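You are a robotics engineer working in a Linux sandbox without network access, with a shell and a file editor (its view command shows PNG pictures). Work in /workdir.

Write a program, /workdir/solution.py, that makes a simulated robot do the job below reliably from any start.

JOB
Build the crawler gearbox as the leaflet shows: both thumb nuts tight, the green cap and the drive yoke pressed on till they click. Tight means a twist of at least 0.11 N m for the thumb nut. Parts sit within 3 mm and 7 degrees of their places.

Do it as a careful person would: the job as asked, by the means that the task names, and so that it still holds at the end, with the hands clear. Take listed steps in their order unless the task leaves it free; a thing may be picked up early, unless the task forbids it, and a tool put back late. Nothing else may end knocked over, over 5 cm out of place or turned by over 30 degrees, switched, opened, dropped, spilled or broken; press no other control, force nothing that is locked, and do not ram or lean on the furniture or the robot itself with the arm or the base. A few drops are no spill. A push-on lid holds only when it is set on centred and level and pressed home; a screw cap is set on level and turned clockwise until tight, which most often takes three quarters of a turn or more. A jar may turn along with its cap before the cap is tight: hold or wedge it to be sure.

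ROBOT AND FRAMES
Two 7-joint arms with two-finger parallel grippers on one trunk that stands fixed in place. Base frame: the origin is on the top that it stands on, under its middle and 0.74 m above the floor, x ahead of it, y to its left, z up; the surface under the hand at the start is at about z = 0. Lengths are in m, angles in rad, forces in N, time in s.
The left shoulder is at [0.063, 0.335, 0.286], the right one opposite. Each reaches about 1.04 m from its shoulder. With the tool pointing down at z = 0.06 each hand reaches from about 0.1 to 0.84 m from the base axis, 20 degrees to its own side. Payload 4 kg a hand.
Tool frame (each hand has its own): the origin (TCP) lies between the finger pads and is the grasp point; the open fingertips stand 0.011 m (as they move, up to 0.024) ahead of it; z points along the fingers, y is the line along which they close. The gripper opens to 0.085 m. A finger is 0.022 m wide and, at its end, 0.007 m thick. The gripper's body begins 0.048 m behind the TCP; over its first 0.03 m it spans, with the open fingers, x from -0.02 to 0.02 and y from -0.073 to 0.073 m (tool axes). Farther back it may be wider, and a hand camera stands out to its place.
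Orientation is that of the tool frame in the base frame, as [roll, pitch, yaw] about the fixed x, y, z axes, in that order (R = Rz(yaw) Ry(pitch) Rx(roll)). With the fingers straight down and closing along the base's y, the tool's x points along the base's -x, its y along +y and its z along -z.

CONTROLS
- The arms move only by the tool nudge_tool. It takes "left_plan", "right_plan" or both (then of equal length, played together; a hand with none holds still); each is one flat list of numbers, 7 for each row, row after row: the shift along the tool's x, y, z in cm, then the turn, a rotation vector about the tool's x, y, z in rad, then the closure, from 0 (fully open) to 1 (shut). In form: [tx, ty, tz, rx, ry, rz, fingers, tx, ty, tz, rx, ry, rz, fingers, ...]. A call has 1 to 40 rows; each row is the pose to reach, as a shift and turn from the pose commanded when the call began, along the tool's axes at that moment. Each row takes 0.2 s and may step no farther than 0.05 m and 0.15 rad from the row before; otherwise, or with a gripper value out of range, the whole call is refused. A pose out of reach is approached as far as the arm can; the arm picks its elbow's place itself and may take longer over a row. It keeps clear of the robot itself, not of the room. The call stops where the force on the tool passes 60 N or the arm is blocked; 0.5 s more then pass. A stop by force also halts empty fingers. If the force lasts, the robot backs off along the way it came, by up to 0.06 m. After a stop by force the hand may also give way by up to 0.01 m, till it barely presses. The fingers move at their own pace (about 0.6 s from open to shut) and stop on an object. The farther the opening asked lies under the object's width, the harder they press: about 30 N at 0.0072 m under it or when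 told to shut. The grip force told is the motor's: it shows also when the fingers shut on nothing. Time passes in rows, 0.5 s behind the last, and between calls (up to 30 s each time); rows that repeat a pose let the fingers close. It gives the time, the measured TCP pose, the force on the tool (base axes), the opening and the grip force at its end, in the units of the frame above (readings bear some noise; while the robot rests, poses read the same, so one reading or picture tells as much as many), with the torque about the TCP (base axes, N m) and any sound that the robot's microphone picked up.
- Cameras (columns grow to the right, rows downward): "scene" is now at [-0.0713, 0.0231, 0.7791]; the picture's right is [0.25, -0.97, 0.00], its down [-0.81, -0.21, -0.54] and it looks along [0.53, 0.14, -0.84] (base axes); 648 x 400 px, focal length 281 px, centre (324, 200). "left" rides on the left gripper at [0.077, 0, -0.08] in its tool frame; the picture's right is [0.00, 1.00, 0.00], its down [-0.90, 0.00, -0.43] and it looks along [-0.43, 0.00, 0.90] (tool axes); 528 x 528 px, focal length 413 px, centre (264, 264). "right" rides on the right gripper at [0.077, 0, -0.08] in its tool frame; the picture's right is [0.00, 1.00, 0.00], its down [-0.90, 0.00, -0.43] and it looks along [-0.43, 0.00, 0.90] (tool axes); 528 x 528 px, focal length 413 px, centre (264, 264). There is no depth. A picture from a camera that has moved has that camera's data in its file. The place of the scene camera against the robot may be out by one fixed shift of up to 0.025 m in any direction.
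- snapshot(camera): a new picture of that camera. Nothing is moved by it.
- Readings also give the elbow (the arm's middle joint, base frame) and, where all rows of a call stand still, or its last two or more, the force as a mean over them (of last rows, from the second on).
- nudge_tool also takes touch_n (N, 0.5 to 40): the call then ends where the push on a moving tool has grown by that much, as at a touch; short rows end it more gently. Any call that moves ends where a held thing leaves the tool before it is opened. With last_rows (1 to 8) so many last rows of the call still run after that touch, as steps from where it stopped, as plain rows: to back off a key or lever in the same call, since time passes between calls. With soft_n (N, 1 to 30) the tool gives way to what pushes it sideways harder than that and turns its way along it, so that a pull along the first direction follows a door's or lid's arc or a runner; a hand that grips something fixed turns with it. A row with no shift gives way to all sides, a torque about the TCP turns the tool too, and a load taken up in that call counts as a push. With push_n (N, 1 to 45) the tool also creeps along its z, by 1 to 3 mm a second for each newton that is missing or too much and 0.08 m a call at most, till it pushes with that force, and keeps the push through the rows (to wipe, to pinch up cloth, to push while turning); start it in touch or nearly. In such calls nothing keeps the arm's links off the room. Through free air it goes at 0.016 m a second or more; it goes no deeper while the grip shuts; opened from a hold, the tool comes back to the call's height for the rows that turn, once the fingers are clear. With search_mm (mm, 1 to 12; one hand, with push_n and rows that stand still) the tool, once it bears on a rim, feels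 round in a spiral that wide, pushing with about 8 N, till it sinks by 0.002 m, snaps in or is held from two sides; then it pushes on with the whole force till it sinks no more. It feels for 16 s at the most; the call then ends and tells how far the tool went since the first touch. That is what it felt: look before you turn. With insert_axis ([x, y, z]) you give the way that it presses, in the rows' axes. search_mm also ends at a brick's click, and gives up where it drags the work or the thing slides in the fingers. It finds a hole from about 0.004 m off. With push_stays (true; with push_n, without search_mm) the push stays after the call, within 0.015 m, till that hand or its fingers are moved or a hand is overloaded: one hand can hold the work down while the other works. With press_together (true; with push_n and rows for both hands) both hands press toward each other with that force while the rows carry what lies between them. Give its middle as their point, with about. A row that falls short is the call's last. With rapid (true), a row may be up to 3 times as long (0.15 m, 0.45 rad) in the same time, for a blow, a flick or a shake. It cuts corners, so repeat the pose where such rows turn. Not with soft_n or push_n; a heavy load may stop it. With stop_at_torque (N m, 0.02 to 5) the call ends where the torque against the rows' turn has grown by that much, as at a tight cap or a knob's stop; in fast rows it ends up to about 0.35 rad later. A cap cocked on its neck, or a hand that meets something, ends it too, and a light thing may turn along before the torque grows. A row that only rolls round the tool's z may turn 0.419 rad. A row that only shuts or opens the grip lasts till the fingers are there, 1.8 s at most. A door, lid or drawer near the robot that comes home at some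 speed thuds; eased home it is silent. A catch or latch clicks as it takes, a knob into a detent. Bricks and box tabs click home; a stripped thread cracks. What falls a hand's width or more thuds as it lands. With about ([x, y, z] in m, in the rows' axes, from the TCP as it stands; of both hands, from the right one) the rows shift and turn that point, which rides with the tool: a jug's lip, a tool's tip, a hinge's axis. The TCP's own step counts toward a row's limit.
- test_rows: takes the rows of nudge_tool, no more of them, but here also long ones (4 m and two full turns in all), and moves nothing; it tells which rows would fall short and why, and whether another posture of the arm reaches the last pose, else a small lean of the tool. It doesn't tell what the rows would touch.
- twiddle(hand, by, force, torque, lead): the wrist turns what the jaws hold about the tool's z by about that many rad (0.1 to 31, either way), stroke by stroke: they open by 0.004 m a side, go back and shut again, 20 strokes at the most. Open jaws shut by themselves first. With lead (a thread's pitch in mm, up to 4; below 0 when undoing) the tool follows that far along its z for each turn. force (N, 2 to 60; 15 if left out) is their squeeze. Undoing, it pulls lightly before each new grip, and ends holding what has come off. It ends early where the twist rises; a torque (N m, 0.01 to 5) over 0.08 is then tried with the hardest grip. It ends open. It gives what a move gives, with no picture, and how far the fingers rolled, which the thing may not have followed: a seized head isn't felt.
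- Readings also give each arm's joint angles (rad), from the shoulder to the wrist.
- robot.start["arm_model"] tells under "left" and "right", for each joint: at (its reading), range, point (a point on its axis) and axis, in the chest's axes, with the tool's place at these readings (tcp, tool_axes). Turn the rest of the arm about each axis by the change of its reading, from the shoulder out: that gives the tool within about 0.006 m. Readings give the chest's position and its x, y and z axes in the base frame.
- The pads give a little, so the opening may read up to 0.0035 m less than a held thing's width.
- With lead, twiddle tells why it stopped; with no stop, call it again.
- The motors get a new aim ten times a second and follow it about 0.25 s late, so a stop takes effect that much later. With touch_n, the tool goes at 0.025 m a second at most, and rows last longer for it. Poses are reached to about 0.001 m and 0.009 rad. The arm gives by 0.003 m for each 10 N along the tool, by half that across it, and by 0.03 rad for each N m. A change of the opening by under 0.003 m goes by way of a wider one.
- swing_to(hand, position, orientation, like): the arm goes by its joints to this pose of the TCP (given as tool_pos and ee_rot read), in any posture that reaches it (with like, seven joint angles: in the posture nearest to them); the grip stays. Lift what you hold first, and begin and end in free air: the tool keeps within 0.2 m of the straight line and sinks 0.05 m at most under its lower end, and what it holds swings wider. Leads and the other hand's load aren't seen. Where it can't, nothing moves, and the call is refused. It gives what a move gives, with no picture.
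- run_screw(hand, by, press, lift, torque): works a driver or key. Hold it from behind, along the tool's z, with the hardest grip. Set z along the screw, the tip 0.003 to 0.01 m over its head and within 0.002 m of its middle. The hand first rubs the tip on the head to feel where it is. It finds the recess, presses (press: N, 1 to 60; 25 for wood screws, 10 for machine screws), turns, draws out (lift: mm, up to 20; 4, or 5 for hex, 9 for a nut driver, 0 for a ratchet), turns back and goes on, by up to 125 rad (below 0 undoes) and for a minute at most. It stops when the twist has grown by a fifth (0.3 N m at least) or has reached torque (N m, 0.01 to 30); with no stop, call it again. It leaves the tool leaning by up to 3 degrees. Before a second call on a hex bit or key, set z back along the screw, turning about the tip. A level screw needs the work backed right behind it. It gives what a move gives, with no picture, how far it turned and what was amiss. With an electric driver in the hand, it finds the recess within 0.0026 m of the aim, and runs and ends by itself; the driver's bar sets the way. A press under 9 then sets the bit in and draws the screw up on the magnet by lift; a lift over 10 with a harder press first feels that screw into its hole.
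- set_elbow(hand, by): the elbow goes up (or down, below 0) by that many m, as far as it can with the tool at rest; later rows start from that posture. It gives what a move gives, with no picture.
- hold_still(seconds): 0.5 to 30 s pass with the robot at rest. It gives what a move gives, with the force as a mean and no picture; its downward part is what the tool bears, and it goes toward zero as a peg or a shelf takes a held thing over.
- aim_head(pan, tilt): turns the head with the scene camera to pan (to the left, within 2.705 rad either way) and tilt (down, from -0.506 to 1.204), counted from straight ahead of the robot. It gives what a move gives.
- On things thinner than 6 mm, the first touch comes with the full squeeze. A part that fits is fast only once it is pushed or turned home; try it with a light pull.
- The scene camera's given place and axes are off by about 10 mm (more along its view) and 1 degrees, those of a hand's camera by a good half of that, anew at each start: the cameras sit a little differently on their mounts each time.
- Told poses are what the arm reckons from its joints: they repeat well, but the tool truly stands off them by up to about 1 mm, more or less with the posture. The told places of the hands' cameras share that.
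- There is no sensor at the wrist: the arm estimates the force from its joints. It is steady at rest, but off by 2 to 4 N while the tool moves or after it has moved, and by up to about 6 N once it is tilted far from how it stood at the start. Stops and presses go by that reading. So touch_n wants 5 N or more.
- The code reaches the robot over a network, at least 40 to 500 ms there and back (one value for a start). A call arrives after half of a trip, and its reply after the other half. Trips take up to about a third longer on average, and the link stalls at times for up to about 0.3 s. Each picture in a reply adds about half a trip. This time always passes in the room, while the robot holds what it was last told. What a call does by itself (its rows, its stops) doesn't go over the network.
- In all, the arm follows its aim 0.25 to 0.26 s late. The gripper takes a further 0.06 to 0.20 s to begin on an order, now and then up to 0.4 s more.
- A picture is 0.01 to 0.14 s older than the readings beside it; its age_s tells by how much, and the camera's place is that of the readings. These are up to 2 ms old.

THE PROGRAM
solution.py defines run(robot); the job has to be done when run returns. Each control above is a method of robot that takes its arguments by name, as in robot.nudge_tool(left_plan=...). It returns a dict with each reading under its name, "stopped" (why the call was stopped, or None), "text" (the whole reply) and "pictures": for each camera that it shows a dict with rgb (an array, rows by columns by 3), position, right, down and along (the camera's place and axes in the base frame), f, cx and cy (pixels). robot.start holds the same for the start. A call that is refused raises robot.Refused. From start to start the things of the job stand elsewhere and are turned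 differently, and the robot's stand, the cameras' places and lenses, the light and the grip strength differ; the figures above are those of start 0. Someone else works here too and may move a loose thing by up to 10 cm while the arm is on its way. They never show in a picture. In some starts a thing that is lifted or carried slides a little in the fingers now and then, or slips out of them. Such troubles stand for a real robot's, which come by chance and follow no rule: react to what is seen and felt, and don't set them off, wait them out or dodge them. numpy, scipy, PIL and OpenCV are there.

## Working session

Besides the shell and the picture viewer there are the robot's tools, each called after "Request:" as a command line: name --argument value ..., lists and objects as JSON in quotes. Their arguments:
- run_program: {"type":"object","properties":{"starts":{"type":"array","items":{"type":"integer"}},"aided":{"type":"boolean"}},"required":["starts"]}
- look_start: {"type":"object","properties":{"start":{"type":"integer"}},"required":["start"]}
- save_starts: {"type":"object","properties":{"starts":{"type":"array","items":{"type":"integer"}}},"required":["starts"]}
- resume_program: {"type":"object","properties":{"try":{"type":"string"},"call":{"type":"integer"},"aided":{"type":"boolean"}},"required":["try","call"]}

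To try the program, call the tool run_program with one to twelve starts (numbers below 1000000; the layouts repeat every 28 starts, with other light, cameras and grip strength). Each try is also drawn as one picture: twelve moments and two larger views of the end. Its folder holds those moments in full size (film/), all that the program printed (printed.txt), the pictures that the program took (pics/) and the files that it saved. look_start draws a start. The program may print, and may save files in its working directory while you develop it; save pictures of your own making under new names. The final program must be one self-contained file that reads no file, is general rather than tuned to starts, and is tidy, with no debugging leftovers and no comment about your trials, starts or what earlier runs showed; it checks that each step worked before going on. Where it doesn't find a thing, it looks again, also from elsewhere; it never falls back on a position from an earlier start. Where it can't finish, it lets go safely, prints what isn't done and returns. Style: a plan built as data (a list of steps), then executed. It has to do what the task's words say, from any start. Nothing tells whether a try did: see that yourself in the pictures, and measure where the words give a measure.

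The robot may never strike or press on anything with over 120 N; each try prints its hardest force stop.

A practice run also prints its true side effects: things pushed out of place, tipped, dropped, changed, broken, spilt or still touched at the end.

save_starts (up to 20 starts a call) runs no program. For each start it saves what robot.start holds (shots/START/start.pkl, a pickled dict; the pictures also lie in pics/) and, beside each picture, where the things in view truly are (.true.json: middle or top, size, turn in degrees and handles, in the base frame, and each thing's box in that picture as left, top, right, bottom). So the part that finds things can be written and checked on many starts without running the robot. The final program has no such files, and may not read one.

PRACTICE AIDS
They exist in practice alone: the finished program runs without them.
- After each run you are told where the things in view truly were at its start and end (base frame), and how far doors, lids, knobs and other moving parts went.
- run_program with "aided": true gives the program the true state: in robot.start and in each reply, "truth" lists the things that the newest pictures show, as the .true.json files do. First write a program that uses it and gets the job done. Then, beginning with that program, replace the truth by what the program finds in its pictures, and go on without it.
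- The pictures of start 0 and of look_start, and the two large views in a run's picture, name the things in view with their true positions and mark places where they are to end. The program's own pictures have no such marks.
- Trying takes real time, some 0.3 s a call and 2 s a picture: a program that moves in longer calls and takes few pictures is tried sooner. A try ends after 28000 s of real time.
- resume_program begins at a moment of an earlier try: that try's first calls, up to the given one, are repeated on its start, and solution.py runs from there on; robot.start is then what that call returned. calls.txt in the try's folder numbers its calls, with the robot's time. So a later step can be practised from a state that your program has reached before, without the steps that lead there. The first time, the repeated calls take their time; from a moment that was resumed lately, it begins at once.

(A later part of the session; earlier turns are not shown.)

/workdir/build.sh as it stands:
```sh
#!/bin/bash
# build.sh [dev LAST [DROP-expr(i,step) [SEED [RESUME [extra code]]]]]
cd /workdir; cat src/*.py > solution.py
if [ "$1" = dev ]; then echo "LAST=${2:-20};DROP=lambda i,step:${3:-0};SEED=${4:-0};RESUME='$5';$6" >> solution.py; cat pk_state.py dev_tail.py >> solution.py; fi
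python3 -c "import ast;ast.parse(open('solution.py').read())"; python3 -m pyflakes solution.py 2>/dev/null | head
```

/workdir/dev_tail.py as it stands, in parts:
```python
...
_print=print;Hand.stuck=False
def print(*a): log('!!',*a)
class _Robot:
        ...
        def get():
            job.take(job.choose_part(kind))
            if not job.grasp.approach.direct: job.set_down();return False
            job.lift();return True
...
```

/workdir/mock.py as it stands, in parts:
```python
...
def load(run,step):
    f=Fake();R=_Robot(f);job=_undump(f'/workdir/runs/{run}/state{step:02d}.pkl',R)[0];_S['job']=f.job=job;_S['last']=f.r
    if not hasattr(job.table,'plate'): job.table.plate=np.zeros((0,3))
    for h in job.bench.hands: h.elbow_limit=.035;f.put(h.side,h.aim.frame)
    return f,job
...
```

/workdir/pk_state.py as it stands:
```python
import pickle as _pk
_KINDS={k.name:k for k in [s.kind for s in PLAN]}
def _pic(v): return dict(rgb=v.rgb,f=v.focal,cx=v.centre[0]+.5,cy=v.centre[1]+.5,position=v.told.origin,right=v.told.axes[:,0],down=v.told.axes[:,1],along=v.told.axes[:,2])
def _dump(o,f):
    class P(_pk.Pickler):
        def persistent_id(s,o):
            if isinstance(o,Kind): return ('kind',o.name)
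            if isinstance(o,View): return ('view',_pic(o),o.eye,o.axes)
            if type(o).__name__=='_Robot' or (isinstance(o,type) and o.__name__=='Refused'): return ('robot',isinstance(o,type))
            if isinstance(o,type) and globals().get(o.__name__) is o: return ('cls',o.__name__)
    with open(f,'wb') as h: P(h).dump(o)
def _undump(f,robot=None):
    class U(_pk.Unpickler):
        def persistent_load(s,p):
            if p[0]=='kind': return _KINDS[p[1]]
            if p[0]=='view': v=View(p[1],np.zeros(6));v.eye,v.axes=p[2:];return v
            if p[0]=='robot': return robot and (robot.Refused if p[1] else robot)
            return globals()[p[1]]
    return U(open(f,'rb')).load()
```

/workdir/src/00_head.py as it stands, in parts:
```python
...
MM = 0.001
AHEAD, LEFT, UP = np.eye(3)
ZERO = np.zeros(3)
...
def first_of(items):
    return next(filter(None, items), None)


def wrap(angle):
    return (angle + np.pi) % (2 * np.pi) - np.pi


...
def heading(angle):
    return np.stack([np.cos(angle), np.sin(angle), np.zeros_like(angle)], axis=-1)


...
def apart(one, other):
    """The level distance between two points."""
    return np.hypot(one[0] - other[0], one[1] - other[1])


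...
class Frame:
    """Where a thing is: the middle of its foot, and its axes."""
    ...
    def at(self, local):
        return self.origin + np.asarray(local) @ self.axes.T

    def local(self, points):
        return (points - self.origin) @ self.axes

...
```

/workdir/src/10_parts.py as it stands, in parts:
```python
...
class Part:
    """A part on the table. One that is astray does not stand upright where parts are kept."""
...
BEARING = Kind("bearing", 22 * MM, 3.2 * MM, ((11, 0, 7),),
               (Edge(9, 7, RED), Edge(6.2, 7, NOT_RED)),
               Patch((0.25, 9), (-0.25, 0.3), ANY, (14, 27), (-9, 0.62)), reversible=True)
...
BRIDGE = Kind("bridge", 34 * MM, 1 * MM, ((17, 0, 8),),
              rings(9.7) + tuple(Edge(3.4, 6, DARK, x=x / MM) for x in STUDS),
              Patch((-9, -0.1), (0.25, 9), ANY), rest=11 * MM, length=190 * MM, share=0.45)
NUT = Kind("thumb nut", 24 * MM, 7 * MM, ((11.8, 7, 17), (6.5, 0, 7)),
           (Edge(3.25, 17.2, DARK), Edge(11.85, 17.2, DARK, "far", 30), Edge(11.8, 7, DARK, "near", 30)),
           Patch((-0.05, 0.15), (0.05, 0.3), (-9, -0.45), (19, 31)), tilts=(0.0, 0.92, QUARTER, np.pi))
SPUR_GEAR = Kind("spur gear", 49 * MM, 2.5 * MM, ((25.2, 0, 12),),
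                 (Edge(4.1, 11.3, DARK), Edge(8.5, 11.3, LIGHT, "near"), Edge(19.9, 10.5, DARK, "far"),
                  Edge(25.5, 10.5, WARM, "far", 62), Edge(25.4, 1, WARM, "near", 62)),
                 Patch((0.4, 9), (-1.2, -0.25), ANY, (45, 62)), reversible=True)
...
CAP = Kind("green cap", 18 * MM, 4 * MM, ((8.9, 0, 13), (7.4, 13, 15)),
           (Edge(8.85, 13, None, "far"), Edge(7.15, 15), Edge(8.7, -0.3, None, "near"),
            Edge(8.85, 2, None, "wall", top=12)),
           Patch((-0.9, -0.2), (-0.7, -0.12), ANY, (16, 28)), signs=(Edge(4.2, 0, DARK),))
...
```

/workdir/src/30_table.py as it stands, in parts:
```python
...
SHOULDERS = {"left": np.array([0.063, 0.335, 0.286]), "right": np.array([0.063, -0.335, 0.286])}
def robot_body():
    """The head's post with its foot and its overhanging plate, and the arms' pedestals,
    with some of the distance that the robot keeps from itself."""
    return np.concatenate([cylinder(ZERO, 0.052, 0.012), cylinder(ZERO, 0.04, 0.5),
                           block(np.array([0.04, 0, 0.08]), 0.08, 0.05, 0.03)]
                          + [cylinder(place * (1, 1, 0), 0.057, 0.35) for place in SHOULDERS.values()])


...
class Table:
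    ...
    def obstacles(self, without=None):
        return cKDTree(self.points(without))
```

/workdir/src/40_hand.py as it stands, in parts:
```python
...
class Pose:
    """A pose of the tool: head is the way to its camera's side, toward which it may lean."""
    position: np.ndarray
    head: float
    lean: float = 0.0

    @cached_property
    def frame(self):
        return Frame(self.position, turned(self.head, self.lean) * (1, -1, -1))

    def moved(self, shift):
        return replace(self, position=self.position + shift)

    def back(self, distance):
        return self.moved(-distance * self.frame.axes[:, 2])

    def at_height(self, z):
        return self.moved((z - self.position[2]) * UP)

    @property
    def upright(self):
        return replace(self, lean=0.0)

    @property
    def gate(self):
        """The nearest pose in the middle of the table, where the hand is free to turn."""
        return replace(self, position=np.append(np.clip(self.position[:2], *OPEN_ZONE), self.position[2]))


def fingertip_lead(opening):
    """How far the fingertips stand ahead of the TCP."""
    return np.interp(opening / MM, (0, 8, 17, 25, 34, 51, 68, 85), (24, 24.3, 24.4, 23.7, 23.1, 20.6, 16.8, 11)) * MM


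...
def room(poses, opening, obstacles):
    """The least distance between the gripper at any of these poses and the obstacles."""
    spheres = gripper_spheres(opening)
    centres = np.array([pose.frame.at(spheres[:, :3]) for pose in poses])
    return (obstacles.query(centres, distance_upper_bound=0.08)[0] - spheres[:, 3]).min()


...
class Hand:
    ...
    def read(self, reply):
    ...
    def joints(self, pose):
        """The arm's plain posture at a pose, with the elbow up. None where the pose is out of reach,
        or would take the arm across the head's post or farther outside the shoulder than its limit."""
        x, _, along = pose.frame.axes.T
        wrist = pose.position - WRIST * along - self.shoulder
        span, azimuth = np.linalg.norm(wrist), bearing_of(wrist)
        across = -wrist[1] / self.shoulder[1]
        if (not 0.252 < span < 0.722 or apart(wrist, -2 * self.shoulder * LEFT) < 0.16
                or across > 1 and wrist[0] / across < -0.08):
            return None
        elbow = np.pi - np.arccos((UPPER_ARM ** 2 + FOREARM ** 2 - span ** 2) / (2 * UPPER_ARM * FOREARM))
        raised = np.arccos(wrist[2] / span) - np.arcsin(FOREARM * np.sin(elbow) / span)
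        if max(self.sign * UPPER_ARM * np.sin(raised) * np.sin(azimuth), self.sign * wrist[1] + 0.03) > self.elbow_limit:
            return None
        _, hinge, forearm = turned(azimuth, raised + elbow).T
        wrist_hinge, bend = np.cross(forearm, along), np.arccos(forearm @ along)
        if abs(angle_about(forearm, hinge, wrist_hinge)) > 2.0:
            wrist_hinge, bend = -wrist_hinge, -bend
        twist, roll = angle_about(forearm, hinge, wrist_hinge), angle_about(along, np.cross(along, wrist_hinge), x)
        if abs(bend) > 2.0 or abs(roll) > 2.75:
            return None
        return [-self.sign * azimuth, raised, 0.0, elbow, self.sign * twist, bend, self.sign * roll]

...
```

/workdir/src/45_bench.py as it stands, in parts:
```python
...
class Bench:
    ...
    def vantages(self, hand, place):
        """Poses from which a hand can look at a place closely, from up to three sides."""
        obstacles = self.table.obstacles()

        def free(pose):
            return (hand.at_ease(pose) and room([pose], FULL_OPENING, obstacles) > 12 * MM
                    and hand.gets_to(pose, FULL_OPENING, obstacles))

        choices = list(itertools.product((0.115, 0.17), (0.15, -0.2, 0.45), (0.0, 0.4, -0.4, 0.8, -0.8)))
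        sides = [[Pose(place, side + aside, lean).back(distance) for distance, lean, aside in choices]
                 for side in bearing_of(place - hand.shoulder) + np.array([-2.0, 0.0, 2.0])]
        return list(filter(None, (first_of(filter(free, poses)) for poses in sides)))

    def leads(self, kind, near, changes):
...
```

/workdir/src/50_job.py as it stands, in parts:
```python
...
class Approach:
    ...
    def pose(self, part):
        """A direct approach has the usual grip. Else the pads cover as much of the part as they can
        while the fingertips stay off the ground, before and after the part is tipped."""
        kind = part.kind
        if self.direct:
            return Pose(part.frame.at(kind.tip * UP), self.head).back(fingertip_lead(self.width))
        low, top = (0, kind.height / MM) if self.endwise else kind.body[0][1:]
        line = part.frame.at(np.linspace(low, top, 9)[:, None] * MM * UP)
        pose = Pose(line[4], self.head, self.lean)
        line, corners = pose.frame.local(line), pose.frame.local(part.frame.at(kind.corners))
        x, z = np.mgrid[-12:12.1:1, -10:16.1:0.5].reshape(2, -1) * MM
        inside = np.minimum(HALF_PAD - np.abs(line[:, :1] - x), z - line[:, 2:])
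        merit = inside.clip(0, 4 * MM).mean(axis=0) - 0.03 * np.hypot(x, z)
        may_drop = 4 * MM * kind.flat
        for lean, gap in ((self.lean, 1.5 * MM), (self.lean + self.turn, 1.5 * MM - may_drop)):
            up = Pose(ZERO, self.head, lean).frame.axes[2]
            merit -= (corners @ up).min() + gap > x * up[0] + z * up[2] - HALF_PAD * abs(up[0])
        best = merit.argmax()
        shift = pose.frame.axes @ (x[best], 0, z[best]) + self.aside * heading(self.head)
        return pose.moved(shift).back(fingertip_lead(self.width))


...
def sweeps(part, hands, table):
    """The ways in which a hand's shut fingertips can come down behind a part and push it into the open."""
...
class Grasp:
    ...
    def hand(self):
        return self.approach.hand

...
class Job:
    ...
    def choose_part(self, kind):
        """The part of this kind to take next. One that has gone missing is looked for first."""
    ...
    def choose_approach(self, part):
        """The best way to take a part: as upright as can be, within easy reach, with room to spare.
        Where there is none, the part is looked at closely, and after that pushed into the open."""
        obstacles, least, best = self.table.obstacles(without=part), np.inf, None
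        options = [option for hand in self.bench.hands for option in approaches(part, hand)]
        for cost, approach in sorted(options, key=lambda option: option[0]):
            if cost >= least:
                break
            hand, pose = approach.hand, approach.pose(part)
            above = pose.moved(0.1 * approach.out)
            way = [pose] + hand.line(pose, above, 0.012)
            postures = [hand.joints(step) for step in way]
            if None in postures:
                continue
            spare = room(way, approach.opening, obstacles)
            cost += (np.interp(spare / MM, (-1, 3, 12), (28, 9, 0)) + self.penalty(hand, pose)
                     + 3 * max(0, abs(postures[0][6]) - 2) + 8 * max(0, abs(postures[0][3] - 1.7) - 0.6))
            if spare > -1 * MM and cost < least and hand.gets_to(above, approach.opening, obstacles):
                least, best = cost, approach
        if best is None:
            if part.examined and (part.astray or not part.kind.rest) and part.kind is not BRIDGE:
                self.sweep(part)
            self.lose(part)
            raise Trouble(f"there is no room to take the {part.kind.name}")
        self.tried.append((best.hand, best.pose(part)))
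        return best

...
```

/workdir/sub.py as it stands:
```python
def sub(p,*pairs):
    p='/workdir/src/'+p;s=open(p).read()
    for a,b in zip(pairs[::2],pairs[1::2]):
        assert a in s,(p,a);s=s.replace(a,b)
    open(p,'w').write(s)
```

```bash
cd /workdir; python3 - <<'E'
from sub import sub
sub('40_hand.py','-2 * self.shoulder * LEFT) < 0.16','-2 * self.shoulder * LEFT) < 0.175')
sub('50_job.py','''- 0.03 * np.hypot(x, z)
        may_drop = 4 * MM * kind.flat
        for lean, gap in ((self.lean, 1.5 * MM), (self.lean + self.turn, 1.5 * MM - may_drop)):''','''- 0.03 * np.hypot(x - self.aside, z)
        may_drop = 3 * MM * kind.flat
        for lean, gap in ((self.lean, 0.5 * MM), (self.lean + self.turn, 0.5 * MM - may_drop)):''',
'''        shift = pose.frame.axes @ (x[best], 0, z[best]) + self.aside * heading(self.head)
        return pose.moved(shift).back(fingertip_lead(self.width))''','''        return pose.moved(pose.frame.axes @ (x[best], 0, z[best])).back(fingertip_lead(self.width))''')
sub('45_bench.py','''        return list(filter(None, (first_of(filter(free, poses)) for poses in sides)))
''','''        found = list(filter(None, (first_of(filter(free, poses)) for poses in sides)))
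        if len(found) == 1:
            others = (pose for poses in sides for pose in poses if apart(pose.camera, found[0].camera) > 0.06)
            found += itertools.islice(filter(free, others), 1)
        return found
''')
sub('40_hand.py','''    @property
    def upright(self):''','''    @property
    def camera(self):
        return self.frame.at([0.077, 0, -0.08])

    @property
    def upright(self):''')
E
./build.sh dev 20; cat > t44.py <<'E'
exec(open('/workdir/mock.py').read().split("if __name__")[0])
f,job=load('031_start97',14);part=job.choose_part(BEARING)
for p in ((43,250),(42,261),(39,267),(0,85),(124,-275),(110,-300),(72,9),(-4,-290),(0,300),(130,335)):
    part.frame=Frame(np.array([*p,0])*MM,np.eye(3));job.tried=[];part.examined=False
    try:
        a=job.choose_approach(part);P=a.pose(part);L=P.frame.local(part.frame.at(np.array([[0,0,0],[0,0,.007]])))*1000
        s='%s h%.2f l%.2f a%.0f room %.1f x %s cover %.1f'%(a.hand.side,wrap(a.head),a.lean,a.aside*1000,1000*room([P],a.opening,job.table.obstacles(without=part)),L[:,0],fingertip_lead(.022)*1000-L[1,2])
    except Trouble as e: s='none';job.table.loose.append(part)
    _print(p,s,'vant',[len(job.bench.vantages(h,part.middle)) for h in job.bench.hands],'sweep',bool(first_of(sweeps(part,job.bench.hands,job.table))))
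E
python3 -W ignore t44.py
```

```text
(43, 250) right h-1.31 l0.45 a0 room 6.9 x [9.5 6.5] cover 4.7 vant [0, 2] sweep True
(42, 261) none vant [0, 2] sweep True
(39, 267) none vant [0, 2] sweep True
(0, 85) right h2.09 l0.25 a0 room 8.5 x [7.9 6.1] cover 5.4 vant [1, 2] sweep True
(124, -275) left h0.79 l0.45 a0 room 14.8 x [9.5 6.5] cover 4.7 vant [2, 2] sweep True
(110, -300) none vant [2, 0] sweep True
(72, 9) right h0.52 l0.65 a0 room 1.0 x [11.1  6.9] cover 4.8 vant [2, 2] sweep True
(-4, -290) none vant [1, 2] sweep False
(0, 300) none vant [0, 1] sweep False
(130, 335) none vant [0, 2] sweep True
```

```bash
cd /workdir; cat > t45.py <<'E'
exec(open('/workdir/mock.py').read().split("if __name__")[0])
f,job=load('031_start97',0);T=job.table;T.clutter=T.clutter[:0];T.fixed=robot_body();job.sweep=lambda p:None
for name,c,r0,angs in (('L',SHOULDERS['left'],.074,np.radians(np.arange(-150,61,30))),('R',SHOULDERS['right'],.074,np.radians(np.arange(150,-91,-30))),('P',ZERO,.063,np.radians(np.arange(-90,91,30)))):
  for kind in (BEARING,CAP,NUT,SPUR_GEAR):
    s=''
    for ang in angs:
        part=Part(kind,Frame(c*(1,1,0)+(r0+kind.width/2)*heading(ang),np.eye(3)));T.loose=[part];job.tried=[]
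        try:
            a=job.choose_approach(part);s+=' %s%.2f/%-2.0f'%(a.hand.side[0],a.lean,1000*room([a.pose(part)],a.opening,T.obstacles(without=part)))
        except Trouble as e:
            T.loose=[part];s+=' --v%d%s   '%(max(len(job.bench.vantages(h,part.middle)) for h in job.bench.hands),'S' if first_of(sweeps(part,job.bench.hands,T)) else '-')
    _print(name,kind.name[:5],s)
E
time python3 -W ignore t45.py; python3 - <<'E'
import json,glob,numpy as np
P=[]
for f in glob.glob('/workdir/shots/*/pics/*.true.json')+glob.glob('/workdir/shots/*/*.true.json'):
    d=json.load(open(f));d=d if isinstance(d,list) else d.get('things',d)
    for t in d: P.append((t['name'],*np.round(np.array(t.get('middle',t.get('top'))[:2])*1000).astype(int)))
P=set(P);print(len(P));L=[p for p in P if any(k in p[0] for k in('gear','ball','spacer','nut','cap','yoke')) and 'gearbox' not in p[0]]
for c in ((63,335),(63,-335),(0,0)): print(c,[(p[0][:6],int(p[1]),int(p[2]),round(np.hypot(p[1]-c[0],p[2]-c[1]))) for p in sorted(L,key=lambda p:np.hypot(p[1]-c[0],p[2]-c[1]))[:7]])
A=np.array([p[1:] for p in L]);print(A.min(0),A.max(0))
E
```

```text
L beari  --v1S    l0.65/5  r0.45/9  r0.45/14 r0.45/15 l0.65/15 l0.65/4  --v1S   
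L green  --v1S    l0.65/4  r0.45/7  r0.45/12 r0.45/12 l0.65/13 l0.65/3  --v1S   
L thumb  --v2S    r0.45/3  r0.45/11 r0.45/17 r0.45/17 r0.45/11 l0.65/3  --v1S   
L spur   --v2S    l0.65/4  r0.45/14 r0.45/14 r0.45/23 r0.45/14 l0.65/9  --v1S   
R beari  --v1S    r0.65/5  l0.45/9  l0.45/14 l0.45/15 r0.65/15 r0.65/4  --v1S    --v0-   
R green  --v1S    r0.65/4  r0.65/8  l0.45/12 l0.45/12 r0.65/13 r0.65/3  --v1S    --v0-   
R thumb  --v2S    l0.45/3  l0.45/11 l0.45/17 l0.45/17 r0.65/18 r0.65/3  --v1S    --v0-   
R spur   --v2S    r0.65/4  l0.45/14 l0.45/14 l0.45/23 l0.45/14 r0.65/9  --v1S    --v0S   
P beari  l0.25/3  l0.25/8  l0.65/10 r0.65/10 r0.65/10 r0.25/8  r0.25/3 
P green  l0.25/-0 l0.25/5  l0.65/8  r0.65/8  r0.65/8  r0.25/5  r0.25/-0
P thumb  l0.25/3  l0.25/14 l0.65/13 r0.65/13 r0.65/13 r0.25/14 r0.25/3 
P spur   l0.25/7  l0.25/17 l0.45/18 r0.45/13 r0.45/18 r0.25/17 r0.25/7 
real	1m38.455s
user	1m37.263s
sys	0m0.138s
Traceback (most recent call last):
  File "<stdin>", line 5, in <module>
TypeError: 'NoneType' object is not subscriptable
```

```bash
cd /workdir; python3 - <<'E'
from sub import sub
sub('50_job.py','''            if part.examined and (part.astray or not part.kind.rest) and part.kind is not BRIDGE:''','''            if self.had_trouble and (part.astray or not part.kind.rest) and part.kind is not BRIDGE:''',
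'''Where there is none, the part is looked at closely, and after that pushed into the open."""''','''Where there is none, the part is looked at anew, and after that pushed into the open."""''')
import json,glob,numpy as np
P=[]
for f in glob.glob('/workdir/shots/*/pics/*.true.json')+glob.glob('/workdir/shots/*/*.true.json'):
    d=json.load(open(f));d=d if isinstance(d,list) else d.get('things',d)
    for t in d:
        m=t.get('middle') or t.get('top')
        if m: P.append((t['name'],*np.round(np.array(m[:2])*1000).astype(int)))
P=set(P);print(len(P));L=[p for p in P if any(k in p[0] for k in('gear','ball','spacer','nut','cap','yoke')) and 'gearbox' not in p[0]]
for c in ((63,335),(63,-335),(0,0)): print(c,[(p[0][:6],int(p[1]),int(p[2]),round(np.hypot(p[1]-c[0],p[2]-c[1]))) for p in sorted(L,key=lambda p:np.hypot(p[1]-c[0],p[2]-c[1]))[:7]])
A=np.array([p[1:] for p in L]);print(A.min(0),A.max(0))
E
./build.sh dev 20 0 0 '' 'TRIES=12'
```

```text
0
(63, 335) []
(63, -335) []
(0, 0) []
Traceback (most recent call last):
  File "<stdin>", line 13, in <module>
    return umr_minimum(a, axis, None, out, keepdims, initial, where)
ValueError: zero-size array to reduction operation minimum which has no identity
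```

```bash
cd /workdir; ./build.sh dev 20 0 0 '' 'TRIES=14'; python3 -W ignore mock.py | cut -c1-150 | head -5; grep -n "^LAST" solution.py
```

```text
trouble there is no room to take the short shaft
 approach bearing [119.6 -16.9  11. ] right head -0.05 lean 0.00 turn 0.00 slack 12 END aside5 call 1
   foot [-159.3  -12.5    7. ] left 0.0
 set_down [220.  119.8  31.3] head -0.05 lean 0.00
 prongs -4.09
1944:LAST=20;DROP=lambda i,step:0;SEED=0;RESUME='';TRIES=14
```

Request:
run_program --starts '[14,15,16,17,18,19,20,21,22,23,24,25]'

```text
start 14: the program ran to its end; ended at 4401 s after 2886 calls; force stops 0; side effects: none; picture: runs/032_start14/film.png
truly, at the start (base frame, m): ball bearing middle [0.208, 0.248, 0.004], turned 101.0 degrees; ball bearing middle [0.282, 0.196, 0.004], turned 3.0 degrees; ball bearing middle [0.322, 0.308, 0.004], turned 149.0 degrees; ball bearing middle [0.319, 0.254, 0.004], turned -129.0 degrees; ball bearing middle [0.364, 0.208, 0.004], turned 65.0 degrees; ball bearing middle [0.436, 0.242, 0.004], turned -166.0 degrees; long shaft middle [0.439, 0.081, 0.039], turned -106.0 degrees; short shaft middle [0.427, 0.038, 0.029], turned -106.0 degrees; output shaft middle [0.451, 0.124, 0.034], turned -106.0 degrees; small gear middle [0.138, -0.096, 0.008], turned -67.0 degrees; idler gear middle [0.504, -0.244, 0.008], turned 148.0 degrees; large gear middle [0.286, -0.157, 0.008], turned -160.0 degrees; spur gear middle [0.263, -0.279, 0.006], turned 88.0 degrees; bearing bridge middle [0.36, 0.003, 0.016], turned -90.0 degrees; spacer middle [0.44, -0.19, 0.012], turned 155.0 degrees; spacer middle [0.317, -0.215, 0.012], turned -165.0 degrees
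truly, at the end (base frame, m): ball bearing middle [0.312, 0.232, 0.011], turned 78.0 degrees; ball bearing middle [0.277, 0.015, 0.049], turned 149.0 degrees; ball bearing middle [0.277, 0.045, 0.049], turned -165.0 degrees; long shaft middle [0.277, 0.045, 0.041], turned -103.0 degrees; short shaft middle [0.277, 0.015, 0.031], turned -106.0 degrees; output shaft middle [0.278, -0.03, 0.036], turned -103.0 degrees; idler gear middle [0.277, 0.015, 0.031], turned 142.0 degrees; large gear middle [0.278, -0.03, 0.031], turned -161.0 degrees; spur gear middle [0.263, -0.279, 0.006], turned 88.0 degrees; bearing bridge middle [0.277, 0.008, 0.045], turned -90.0 degrees; thumb nut middle [0.138, 0.043, 0.009], turned 133.0 degrees; thumb nut middle [0.218, 0.08, 0.009], turned -27.0 degrees; retaining cap middle [0.564, -0.28, 0.008], turned 180.0 degrees; drive yoke middle [0.452, -0.087, 0.012], turned 90.0 degrees; plate rest middle [0.36, 0.001, 0.006], turned -90.0 degrees; shaft holder middle [0.439, 0.081, 0.009], turned -106.0 degrees
t')
                              ^^^^^^^^^^^^^^^^^^^^^^^^^^^^^^^^^^^^
RuntimeError: dev time limit

start 15: the program ran to its end; ended at 2225 s after 1219 calls; force stops 0; side effects: none; picture: runs/032_start15/film.png
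truly, at the start (base frame, m): ball bearing middle [0.194, -0.099, 0.004], turned 173.0 degrees; ball bearing middle [0.192, -0.031, 0.004], turned 54.0 degrees; ball bearing middle [0.298, 0.049, 0.004], turned 149.0 degrees; ball bearing middle [0.399, 0.18, 0.004], turned 94.0 degrees; ball bearing middle [0.43, -0.081, 0.004], turned 114.0 degrees; ball bearing middle [0.185, 0.018, 0.004], turned -138.0 degrees; long shaft middle [0.427, 0.071, 0.039], turned -89.0 degrees; short shaft middle [0.428, 0.026, 0.029], turned -89.0 degrees; output shaft middle [0.427, 0.116, 0.034], turned -89.0 degrees; small gear middle [0.504, -0.353, 0.008], turned -129.0 degrees; idler gear middle [0.317, -0.262, 0.008], turned 138.0 degrees; large gear middle [0.452, -0.206, 0.008], turned 167.0 degrees; spur gear middle [0.133, -0.164, 0.006], turned 15.0 degrees; bearing bridge middle [0.371, -0.112, 0.016], turned -96.0 degrees; spacer middle [0.44, -0.294, 0.012], turned 23.0 degrees; spacer middle [0.387, -0.247, 0.012], turned 87.0 degrees
truly, at the end (base frame, m): ball bearing middle [0.276, -0.13, 0.049], turned 94.0 degrees; ball bearing middle [0.277, -0.085, 0.049], turned 114.0 degrees; long shaft middle [0.277, -0.055, 0.041], turned -89.0 degrees; short shaft middle [0.277, -0.085, 0.031], turned -89.0 degrees; idler gear middle [0.277, -0.085, 0.031], turned 138.0 degrees; large gear middle [0.277, -0.13, 0.031], turned 122.0 degrees; spur gear middle [0.277, -0.055, 0.059], turned 14.0 degrees; bearing bridge middle [0.277, -0.093, 0.045], turned -90.0 degrees; thumb nut middle [0.277, -0.175, 0.054], turned 20.0 degrees; thumb nut middle [0.277, -0.01, 0.054], turned -119.0 degrees; retaining cap middle [0.277, -0.055, 0.073], turned 168.0 degrees;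 drive yoke middle [0.277, -0.13, 0.066], turned -86.0 degrees

start 16: the program ran to its end; ended at 2805 s after 1447 calls; force stops 0; side effects: none; picture: runs/032_start16/film.png
truly, at the start (base frame, m): ball bearing middle [0.289, 0.17, 0.004], turned -162.0 degrees; ball bearing middle [0.469, 0.029, 0.004], turned -84.0 degrees; ball bearing middle [0.275, 0.083, 0.004], turned -46.0 degrees; ball bearing middle [0.367, 0.132, 0.004], turned -33.0 degrees; ball bearing middle [0.408, -0.214, 0.004], turned -151.0 degrees; ball bearing middle [0.159, -0.052, 0.004], turned -159.0 degrees; long shaft middle [0.459, -0.074, 0.039], turned -85.0 degrees; short shaft middle [0.463, -0.119, 0.029], turned -85.0 degrees; output shaft middle [0.455, -0.029, 0.034], turned -85.0 degrees; small gear middle [0.371, -0.406, 0.008], turned 17.0 degrees; idler gear middle [0.436, -0.336, 0.008], turned 16.0 degrees; large gear middle [0.181, -0.285, 0.008], turned -7.0 degrees; spur gear middle [0.281, -0.298, 0.006], turned -25.0 degrees; bearing bridge middle [0.39, -0.06, 0.016], turned -89.0 degrees; spacer middle [0.176, 0.042, 0.012], turned -11.0 degrees; spacer middle [0.337, 0.05, 0.012], turned 97.0 degrees
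truly, at the end (base frame, m): ball bearing middle [0.277, -0.13, 0.049], turned -163.0 degrees; ball bearing middle [0.278, -0.085, 0.049], turned -34.0 degrees; long shaft middle [0.277, -0.055, 0.041], turned -84.0 degrees; short shaft middle [0.277, -0.085, 0.031], turned -85.0 degrees; output shaft middle [0.277, -0.13, 0.036], turned -85.0 degrees; idler gear middle [0.277, -0.085, 0.031], turned 16.0 degrees; large gear middle [0.278, -0.13, 0.031], turned -8.0 degrees; spur gear middle [0.278, -0.055, 0.059], turned -27.0 degrees; bearing bridge middle [0.277, -0.092, 0.045], turned -90.0 degrees; thumb nut middle [0.277, -0.175, 0.054], turned 168.0 degrees; thumb nut middle [0.277, -0.01, 0.054], turned -115.0 degrees; retaining cap middle [0.277, -0.055, 0.073], turned 46.0 degrees; drive yoke middle [0.277, -0.13, 0.066], turned -89.0 degrees

start 17: the program ran to its end; ended at 2202 s after 1286 calls; force stops 0; side effects: none; picture: runs/032_start17/film.png
truly, at the start (base frame, m): ball bearing middle [0.159, 0.183, 0.004], turned 76.0 degrees; ball bearing middle [0.149, 0.008, 0.004], turned -176.0 degrees; ball bearing middle [0.132, 0.235, 0.004], turned 101.0 degrees; ball bearing middle [0.308, 0.24, 0.004], turned -173.0 degrees; ball bearing middle [0.486, 0.243, 0.004], turned -124.0 degrees; ball bearing middle [0.146, 0.09, 0.004], turned -38.0 degrees; long shaft middle [0.455, 0.104, 0.039], turned -89.0 degrees; short shaft middle [0.456, 0.059, 0.029], turned -89.0 degrees; output shaft middle [0.454, 0.149, 0.034], turned -89.0 degrees; small gear middle [0.352, 0.173, 0.008], turned -36.0 degrees; idler gear middle [0.25, -0.232, 0.008], turned 100.0 degrees; large gear middle [0.179, -0.228, 0.008],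 turned -86.0 degrees; spur gear middle [0.391, -0.143, 0.006], turned -45.0 degrees; bearing bridge middle [0.372, 0.016, 0.016], turned -81.0 degrees; spacer middle [0.356, 0.212, 0.012], turned 84.0 degrees; spacer middle [0.434, -0.061, 0.012], turned 6.0 degrees
truly, at the end (base frame, m): ball bearing middle [0.278, 0.015, 0.049], turned 103.0 degrees; ball bearing middle [0.278, 0.046, 0.049], turned -171.0 degrees; ball bearing middle [0.277, -0.03, 0.049], turned -94.0 degrees; long shaft middle [0.278, 0.045, 0.041], turned -86.0 degrees; short shaft middle [0.277, 0.015, 0.031], turned -79.0 degrees; output shaft middle [0.277, -0.03, 0.036], turned -90.0 degrees; idler gear middle [0.277, 0.015, 0.031], turned 69.0 degrees; large gear middle [0.277, -0.03, 0.031], turned -85.0 degrees; spur gear middle [0.278, 0.046, 0.059], turned -45.0 degrees; bearing bridge middle [0.278, 0.008, 0.045], turned -90.0 degrees; thumb nut middle [0.277, 0.09, 0.054], turned 32.0 degrees; thumb nut middle [0.277, -0.075, 0.054], turned 78.0 degrees; retaining cap middle [0.278, 0.046, 0.073], turned 20.0 degrees; drive yoke middle [0.277, -0.03, 0.066], turned 89.0 degrees

start 18: the program ran to its end; ended at 2173 s after 1113 calls; force stops 0; side effects: none; picture: runs/032_start18/film.png
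truly, at the start (base frame, m): ball bearing middle [0.28, 0.295, 0.004], turned -77.0 degrees; ball bearing middle [0.17, 0.224, 0.004], turned 91.0 degrees; ball bearing middle [0.299, 0.196, 0.004], turned -92.0 degrees; ball bearing middle [0.344, 0.173, 0.004], turned 74.0 degrees; ball bearing middle [0.113, 0.253, 0.004], turned -163.0 degrees; ball bearing middle [0.193, 0.132, 0.004], turned 107.0 degrees; long shaft middle [0.429, 0.103, 0.039], turned -94.0 degrees; short shaft middle [0.426, 0.058, 0.029], turned -94.0 degrees; output shaft middle [0.432, 0.148, 0.034], turned -94.0 degrees; small gear middle [0.123, -0.014, 0.008], turned -5.0 degrees; idler gear middle [0.183, -0.189, 0.008], turned -121.0 degrees; large gear middle [0.31, -0.226, 0.008], turned -118.0 degrees; spur gear middle [0.371, -0.135, 0.006], turned 93.0 degrees; bearing bridge middle [0.36, 0.003, 0.016], turned -90.0 degrees; spacer middle [0.408, -0.303, 0.012], turned -152.0 degrees; spacer middle [0.196, -0.102, 0.012], turned -77.0 degrees
truly, at the end (base frame, m): ball bearing middle [0.277, 0.015, 0.049], turned -76.0 degrees; ball bearing middle [0.277, -0.03, 0.049], turned -163.0 degrees; short shaft middle [0.277, 0.015, 0.031], turned -94.0 degrees; idler gear middle [0.277, 0.015, 0.031], turned -121.0 degrees; large gear middle [0.277, -0.03, 0.031], turned -117.0 degrees; spur gear middle [0.277, 0.045, 0.059], turned 92.0 degrees; bearing bridge middle [0.277, 0.008, 0.045], turned -90.0 degrees; thumb nut middle [0.277, -0.075, 0.054], turned 21.0 degrees; thumb nut middle [0.277, 0.09, 0.054], turned 29.0 degrees; retaining cap middle [0.277, 0.045, 0.073], turned 71.0 degrees; drive yoke middle [0.277, -0.03, 0.066], turned 92.0 degrees

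start 19: the program ran to its end; ended at 2486 s after 1317 calls; force stops 0; side effects: none; picture: runs/032_start19/film.png
truly, at the start (base frame, m): ball bearing middle [0.28, 0.178, 0.004], turned -163.0 degrees; ball bearing middle [0.207, 0.204, 0.004], turned 29.0 degrees; ball bearing middle [0.089, 0.08, 0.004], turned 68.0 degrees; ball bearing middle [0.235, 0.305, 0.004], turned -72.0 degrees; ball bearing middle [0.193, 0.111, 0.004], turned -70.0 degrees; long shaft middle [0.376, 0.051, 0.039], turned -87.0 degrees; short shaft middle [0.378, 0.006, 0.029], turned -87.0 degrees; output shaft middle [0.374, 0.095, 0.034], turned -87.0 degrees; small gear middle [0.135, -0.172, 0.008], turned 125.0 degrees; idler gear middle [0.33, -0.254, 0.008], turned 83.0 degrees; large gear middle [0.056, -0.138, 0.008], turned 75.0 degrees; spur gear middle [0.265, -0.267, 0.006], turned 85.0 degrees; bearing bridge middle [0.307, -0.036, 0.016], turned -89.0 degrees; spacer middle [0.291, -0.196, 0.012], turned 100.0 degrees; spacer middle [0.392, -0.232, 0.012], turned 175.0 degrees; thumb nut middle [0.142, 0.015, 0.009], turned 64.0 degrees
truly, at the end (base frame, m): ball bearing middle [0.227, -0.035, 0.049], turned 28.0 degrees; ball bearing middle [0.227, -0.08, 0.049], turned -56.0 degrees; short shaft middle [0.227, -0.035, 0.031], turned -84.0 degrees; idler gear middle [0.227, -0.035, 0.031], turned 113.0 degrees; large gear middle [0.227, -0.08, 0.031], turned 74.0 degrees; spur gear middle [0.227, -0.005, 0.059], turned 88.0 degrees; bearing bridge middle [0.227, -0.042, 0.045], turned -90.0 degrees; thumb nut middle [0.227, 0.04, 0.054], turned 54.0 degrees; thumb nut middle [0.227, -0.125, 0.054], turned -99.0 degrees;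 retaining cap middle [0.227, -0.005, 0.073], turned -105.0 degrees; drive yoke middle [0.227, -0.08, 0.066], turned -90.0 degrees

start 20: the program ran to its end; ended at 2188 s after 1150 calls; force stops 0; side effects: none; picture: runs/032_start20/film.png
truly, at the start (base frame, m): ball bearing middle [0.295, 0.171, 0.004], turned -176.0 degrees; ball bearing middle [0.147, -0.06, 0.004], turned 179.0 degrees; ball bearing middle [0.457, 0.222, 0.004], turned 106.0 degrees; ball bearing middle [0.303, 0.218, 0.004], turned 171.0 degrees; ball bearing middle [0.09, 0.233, 0.004], turned -80.0 degrees; ball bearing middle [0.186, 0.042, 0.004], turned -177.0 degrees; long shaft middle [0.449, 0.102, 0.039], turned -111.0 degrees; short shaft middle [0.433, 0.06, 0.029], turned -111.0 degrees; output shaft middle [0.465, 0.144, 0.034], turned -111.0 degrees; small gear middle [0.42, -0.031, 0.008], turned -35.0 degrees; idler gear middle [0.435, -0.131, 0.008], turned 174.0 degrees; large gear middle [0.449, -0.297, 0.008], turned 48.0 degrees; spur gear middle [0.279, -0.244, 0.006], turned -61.0 degrees; bearing bridge middle [0.355, -0.098, 0.016], turned -94.0 degrees; spacer middle [0.391, 0.302, 0.012], turned -82.0 degrees; spacer middle [0.201, -0.018, 0.012], turned 152.0 degrees
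truly, at the end (base frame, m): ball bearing middle [0.277, 0.015, 0.049], turned 106.0 degrees; ball bearing middle [0.277, -0.03, 0.049], turned -79.0 degrees; short shaft middle [0.277, 0.015, 0.031], turned -110.0 degrees; idler gear middle [0.277, 0.015, 0.031], turned 167.0 degrees; large gear middle [0.277, -0.03, 0.031], turned 3.0 degrees; spur gear middle [0.277, 0.045, 0.059], turned -62.0 degrees; bearing bridge middle [0.277, 0.007, 0.045], turned -90.0 degrees; thumb nut middle [0.277, 0.09, 0.054], turned 2.0 degrees; thumb nut middle [0.277, -0.075, 0.054], turned -100.0 degrees; retaining cap middle [0.277, 0.045, 0.073], turned -148.0 degrees; drive yoke middle [0.277, -0.03, 0.066], turned -90.0 degrees

start 21: the program ran to its end; ended at 2435 s after 1245 calls; force stops 0; side effects: none; picture: runs/032_start21/film.png
truly, at the start (base frame, m): ball bearing middle [0.433, -0.153, 0.004], turned 126.0 degrees; ball bearing middle [0.189, -0.094, 0.004], turned -174.0 degrees; ball bearing middle [0.29, 0.176, 0.004], turned -87.0 degrees; ball bearing middle [0.345, 0.132, 0.004], turned 73.0 degrees; ball bearing middle [0.055, 0.065, 0.004], turned 50.0 degrees; ball bearing middle [0.252, 0.124, 0.004], turned -43.0 degrees; long shaft middle [0.445, -0.017, 0.039], turned -107.0 degrees; short shaft middle [0.432, -0.06, 0.029], turned -107.0 degrees; output shaft middle [0.459, 0.026, 0.034], turned -107.0 degrees; small gear middle [0.164, -0.322, 0.008], turned 161.0 degrees; idler gear middle [0.357, -0.307, 0.008], turned 154.0 degrees; large gear middle [0.082, -0.102, 0.008], turned -70.0 degrees; spur gear middle [0.193, -0.241, 0.006], turned -113.0 degrees; bearing bridge middle [0.363, -0.056, 0.016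], turned -94.0 degrees; spacer middle [0.346, -0.218, 0.012], turned -79.0 degrees; spacer middle [0.413, -0.244, 0.012], turned 56.0 degrees
truly, at the end (base frame, m): ball bearing middle [0.277, -0.085, 0.049], turned -88.0 degrees; ball bearing middle [0.277, -0.13, 0.049], turned 46.0 degrees; short shaft middle [0.277, -0.085, 0.031], turned -106.0 degrees; idler gear middle [0.278, -0.085, 0.031], turned 154.0 degrees; large gear middle [0.277, -0.13, 0.031], turned -70.0 degrees; spur gear middle [0.277, -0.056, 0.059], turned -112.0 degrees; bearing bridge middle [0.277, -0.092, 0.045], turned -90.0 degrees; thumb nut middle [0.277, -0.01, 0.054], turned -14.0 degrees; thumb nut middle [0.277, -0.175, 0.054], turned 111.0 degrees; retaining cap middle [0.277, -0.056, 0.073], turned -48.0 degrees; drive yoke middle [0.277, -0.13, 0.066], turned -90.0 degrees

start 22: the program ran to its end; ended at 2271 s after 1324 calls; force stops 0; side effects: none; picture: runs/032_start22/film.png
truly, at the start (base frame, m): ball bearing middle [0.259, 0.184, 0.004], turned -92.0 degrees; ball bearing middle [0.345, 0.207, 0.004], turned 47.0 degrees; ball bearing middle [0.44, 0.303, 0.004], turned 61.0 degrees; ball bearing middle [0.117, 0.051, 0.004], turned -92.0 degrees; ball bearing middle [0.308, 0.251, 0.004], turned 165.0 degrees; ball bearing middle [0.391, 0.275, 0.004], turned -177.0 degrees; long shaft middle [0.437, -0.03, 0.039], turned -82.0 degrees; short shaft middle [0.444, -0.075, 0.029], turned -82.0 degrees; output shaft middle [0.431, 0.015, 0.034], turned -82.0 degrees; small gear middle [0.362, -0.163, 0.008], turned -64.0 degrees; idler gear middle [0.129, -0.186, 0.008], turned -2.0 degrees; large gear middle [0.255,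 -0.201, 0.008], turned 6.0 degrees; spur gear middle [0.106, -0.053, 0.006], turned 65.0 degrees; bearing bridge middle [0.368, -0.01, 0.016], turned -88.0 degrees; spacer middle [0.2, -0.11, 0.012], turned 149.0 degrees; spacer middle [0.348, 0.158, 0.012], turned 145.0 degrees
truly, at the end (base frame, m): ball bearing middle [0.277, -0.03, 0.049], turned 61.0 degrees; ball bearing middle [0.276, 0.015, 0.049], turned -177.0 degrees; short shaft middle [0.277, 0.015, 0.031], turned -80.0 degrees; idler gear middle [0.277, 0.015, 0.031], turned -145.0 degrees; large gear middle [0.277, -0.03, 0.031], turned 6.0 degrees; spur gear middle [0.277, 0.044, 0.059], turned 95.0 degrees; bearing bridge middle [0.277, 0.007, 0.045], turned -90.0 degrees; thumb nut middle [0.277, 0.09, 0.054], turned -120.0 degrees; thumb nut middle [0.277, -0.075, 0.054], turned 145.0 degrees; retaining cap middle [0.277, 0.044, 0.073], turned 53.0 degrees; drive yoke middle [0.277, -0.03, 0.066], turned -90.0 degrees

start 23: the program ran to its end; ended at 2518 s after 1230 calls; force stops 0; side effects: none; picture: runs/032_start23/film.png
truly, at the start (base frame, m): ball bearing middle [0.468, -0.209, 0.004], turned 113.0 degrees; ball bearing middle [0.17, 0.131, 0.004], turned 178.0 degrees; ball bearing middle [0.059, 0.129, 0.004], turned 32.0 degrees; ball bearing middle [0.333, 0.205, 0.004], turned 1.0 degrees; ball bearing middle [0.222, 0.171, 0.004], turned 53.0 degrees; long shaft middle [0.435, -0.031, 0.039], turned -82.0 degrees; short shaft middle [0.442, -0.076, 0.029], turned -82.0 degrees; output shaft middle [0.429, 0.013, 0.034], turned -82.0 degrees; small gear middle [0.336, -0.277, 0.008], turned -86.0 degrees; idler gear middle [0.279, -0.255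, 0.008], turned -47.0 degrees; large gear middle [0.201, -0.058, 0.008], turned 161.0 degrees; spur gear middle [0.397, -0.245, 0.006], turned -110.0 degrees; bearing bridge middle [0.36, -0.097, 0.016], turned -90.0 degrees; spacer middle [0.392, 0.157, 0.012], turned -111.0 degrees; thumb nut middle [0.377, 0.081, 0.009], turned -114.0 degrees; thumb nut middle [0.062, -0.066, 0.009], turned -69.0 degrees
truly, at the end (base frame, m): ball bearing middle [0.277, -0.13, 0.049], turned 32.0 degrees; ball bearing middle [0.277, -0.085, 0.049], turned 1.0 degrees; short shaft middle [0.277, -0.085, 0.031], turned -81.0 degrees; idler gear middle [0.277, -0.085, 0.031], turned -47.0 degrees; large gear middle [0.277, -0.13, 0.031], turned -124.0 degrees; spur gear middle [0.277, -0.055, 0.059], turned -109.0 degrees; bearing bridge middle [0.277, -0.092, 0.045], turned -90.0 degrees; thumb nut middle [0.277, -0.01, 0.054], turned -158.0 degrees; thumb nut middle [0.277, -0.175, 0.054], turned -93.0 degrees; retaining cap middle [0.277, -0.055, 0.073], turned 19.0 degrees; drive yoke middle [0.277, -0.13, 0.066], turned 91.0 degrees

start 24: the program ran to its end; ended at 2995 s after 1631 calls; force stops 0; side effects: none; picture: runs/032_start24/film.png
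truly, at the start (base frame, m): ball bearing middle [0.117, 0.18, 0.004], turned 36.0 degrees; ball bearing middle [0.186, 0.002, 0.004], turned -135.0 degrees; ball bearing middle [0.153, 0.077, 0.004], turned 73.0 degrees; ball bearing middle [0.429, -0.204, 0.004], turned 175.0 degrees; ball bearing middle [0.417, -0.148, 0.004], turned 123.0 degrees; ball bearing middle [0.108, 0.043, 0.004], turned 106.0 degrees; long shaft middle [0.476, -0.029, 0.039], turned -93.0 degrees; short shaft middle [0.474, -0.073, 0.029], turned -93.0 degrees; output shaft middle [0.478, 0.016, 0.034], turned -93.0 degrees; small gear middle [0.121, -0.216, 0.008], turned 34.0 degrees; idler gear middle [0.365, -0.294, 0.008], turned 88.0 degrees; large gear middle [0.202, -0.268, 0.008], turned 177.0 degrees; spur gear middle [0.178, -0.087, 0.006], turned -153.0 degrees; bearing bridge middle [0.365, -0.014, 0.016], turned -87.0 degrees; spacer middle [0.367, -0.399, 0.012], turned -69.0 degrees; spacer middle [0.28, -0.237, 0.012], turned -65.0 degrees
truly, at the end (base frame, m): ball bearing middle [0.117, 0.18, 0.004], turned 36.0 degrees; ball bearing middle [0.277, -0.055, 0.02], turned -136.0 degrees; ball bearing middle [0.153, 0.077, 0.004], turned 73.0 degrees; ball bearing middle [0.108, 0.043, 0.004], turned 106.0 degrees; long shaft middle [0.278, -0.055, 0.041], turned -92.0 degrees; short shaft middle [0.277, -0.085, 0.031], turned -64.0 degrees; output shaft middle [0.277, -0.13, 0.036], turned -105.0 degrees; small gear middle [0.278, -0.055, 0.031], turned 34.0 degrees; idler gear middle [0.277, -0.085, 0.031], turned 88.0 degrees; large gear middle [0.277, -0.13, 0.031], turned 174.0 degrees; spur gear middle [0.178, -0.087, 0.006], turned -153.0 degrees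; bearing bridge middle [0.365, -0.013, 0.012], turned 93.0 degrees; spacer middle [0.277, -0.175, 0.028], turned -68.0 degrees; spacer middle [0.277, -0.01, 0.028], turned -64.0 degrees; thumb nut middle [0.429, 0.127, 0.009], turned 133.0 degrees; thumb nut middle [0.286, 0.325, 0.009], turned 58.0 degrees

start 25: the program ran to its end; ended at 2497 s after 1298 calls; force stops 0; side effects: none; picture: runs/032_start25/film.png
truly, at the start (base frame, m): ball bearing middle [0.206, 0.264, 0.004], turned -130.0 degrees; ball bearing middle [0.282, 0.149, 0.004], turned 7.0 degrees; ball bearing middle [0.155, 0.357, 0.004], turned -66.0 degrees; ball bearing middle [0.136, 0.295, 0.004], turned -119.0 degrees; ball bearing middle [0.084, 0.162, 0.004], turned 130.0 degrees; ball bearing middle [0.239, 0.187, 0.004], turned 131.0 degrees; long shaft middle [0.413, 0.113, 0.039], turned -79.0 degrees; short shaft middle [0.421, 0.069, 0.029], turned -79.0 degrees; output shaft middle [0.404, 0.158, 0.034], turned -79.0 degrees; small gear middle [0.139, -0.115, 0.008], turned -83.0 degrees; idler gear middle [0.165, -0.301, 0.008], turned -81.0 degrees; large gear middle [0.346, -0.146, 0.008], turned 177.0 degrees; spur gear middle [0.027, -0.204, 0.006], turned -42.0 degrees; bearing bridge middle [0.308, 0.007, 0.016], turned -90.0 degrees; spacer middle [0.272, -0.242, 0.012], turned -6.0 degrees; spacer middle [0.321, 0.212, 0.012], turned -38.0 degrees
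truly, at the end (base frame, m): ball bearing middle [0.227, -0.03, 0.049], turned -60.0 degrees; ball bearing middle [0.227, 0.015, 0.049], turned -118.0 degrees; short shaft middle [0.227, 0.015, 0.031], turned -77.0 degrees; idler gear middle [0.227, 0.015, 0.031], turned -82.0 degrees; large gear middle [0.227, -0.03, 0.031], turned 177.0 degrees; spur gear middle [0.226, 0.046, 0.059], turned -14.0 degrees; bearing bridge middle [0.227, 0.007, 0.045], turned -90.0 degrees; thumb nut middle [0.227, -0.075, 0.054], turned 9.0 degrees; thumb nut middle [0.227, 0.09, 0.054], turned -85.0 degrees; retaining cap middle [0.226, 0.045, 0.073], turned 42.0 degrees; drive yoke middle [0.227, -0.03, 0.066], turned -90.0 degrees
```

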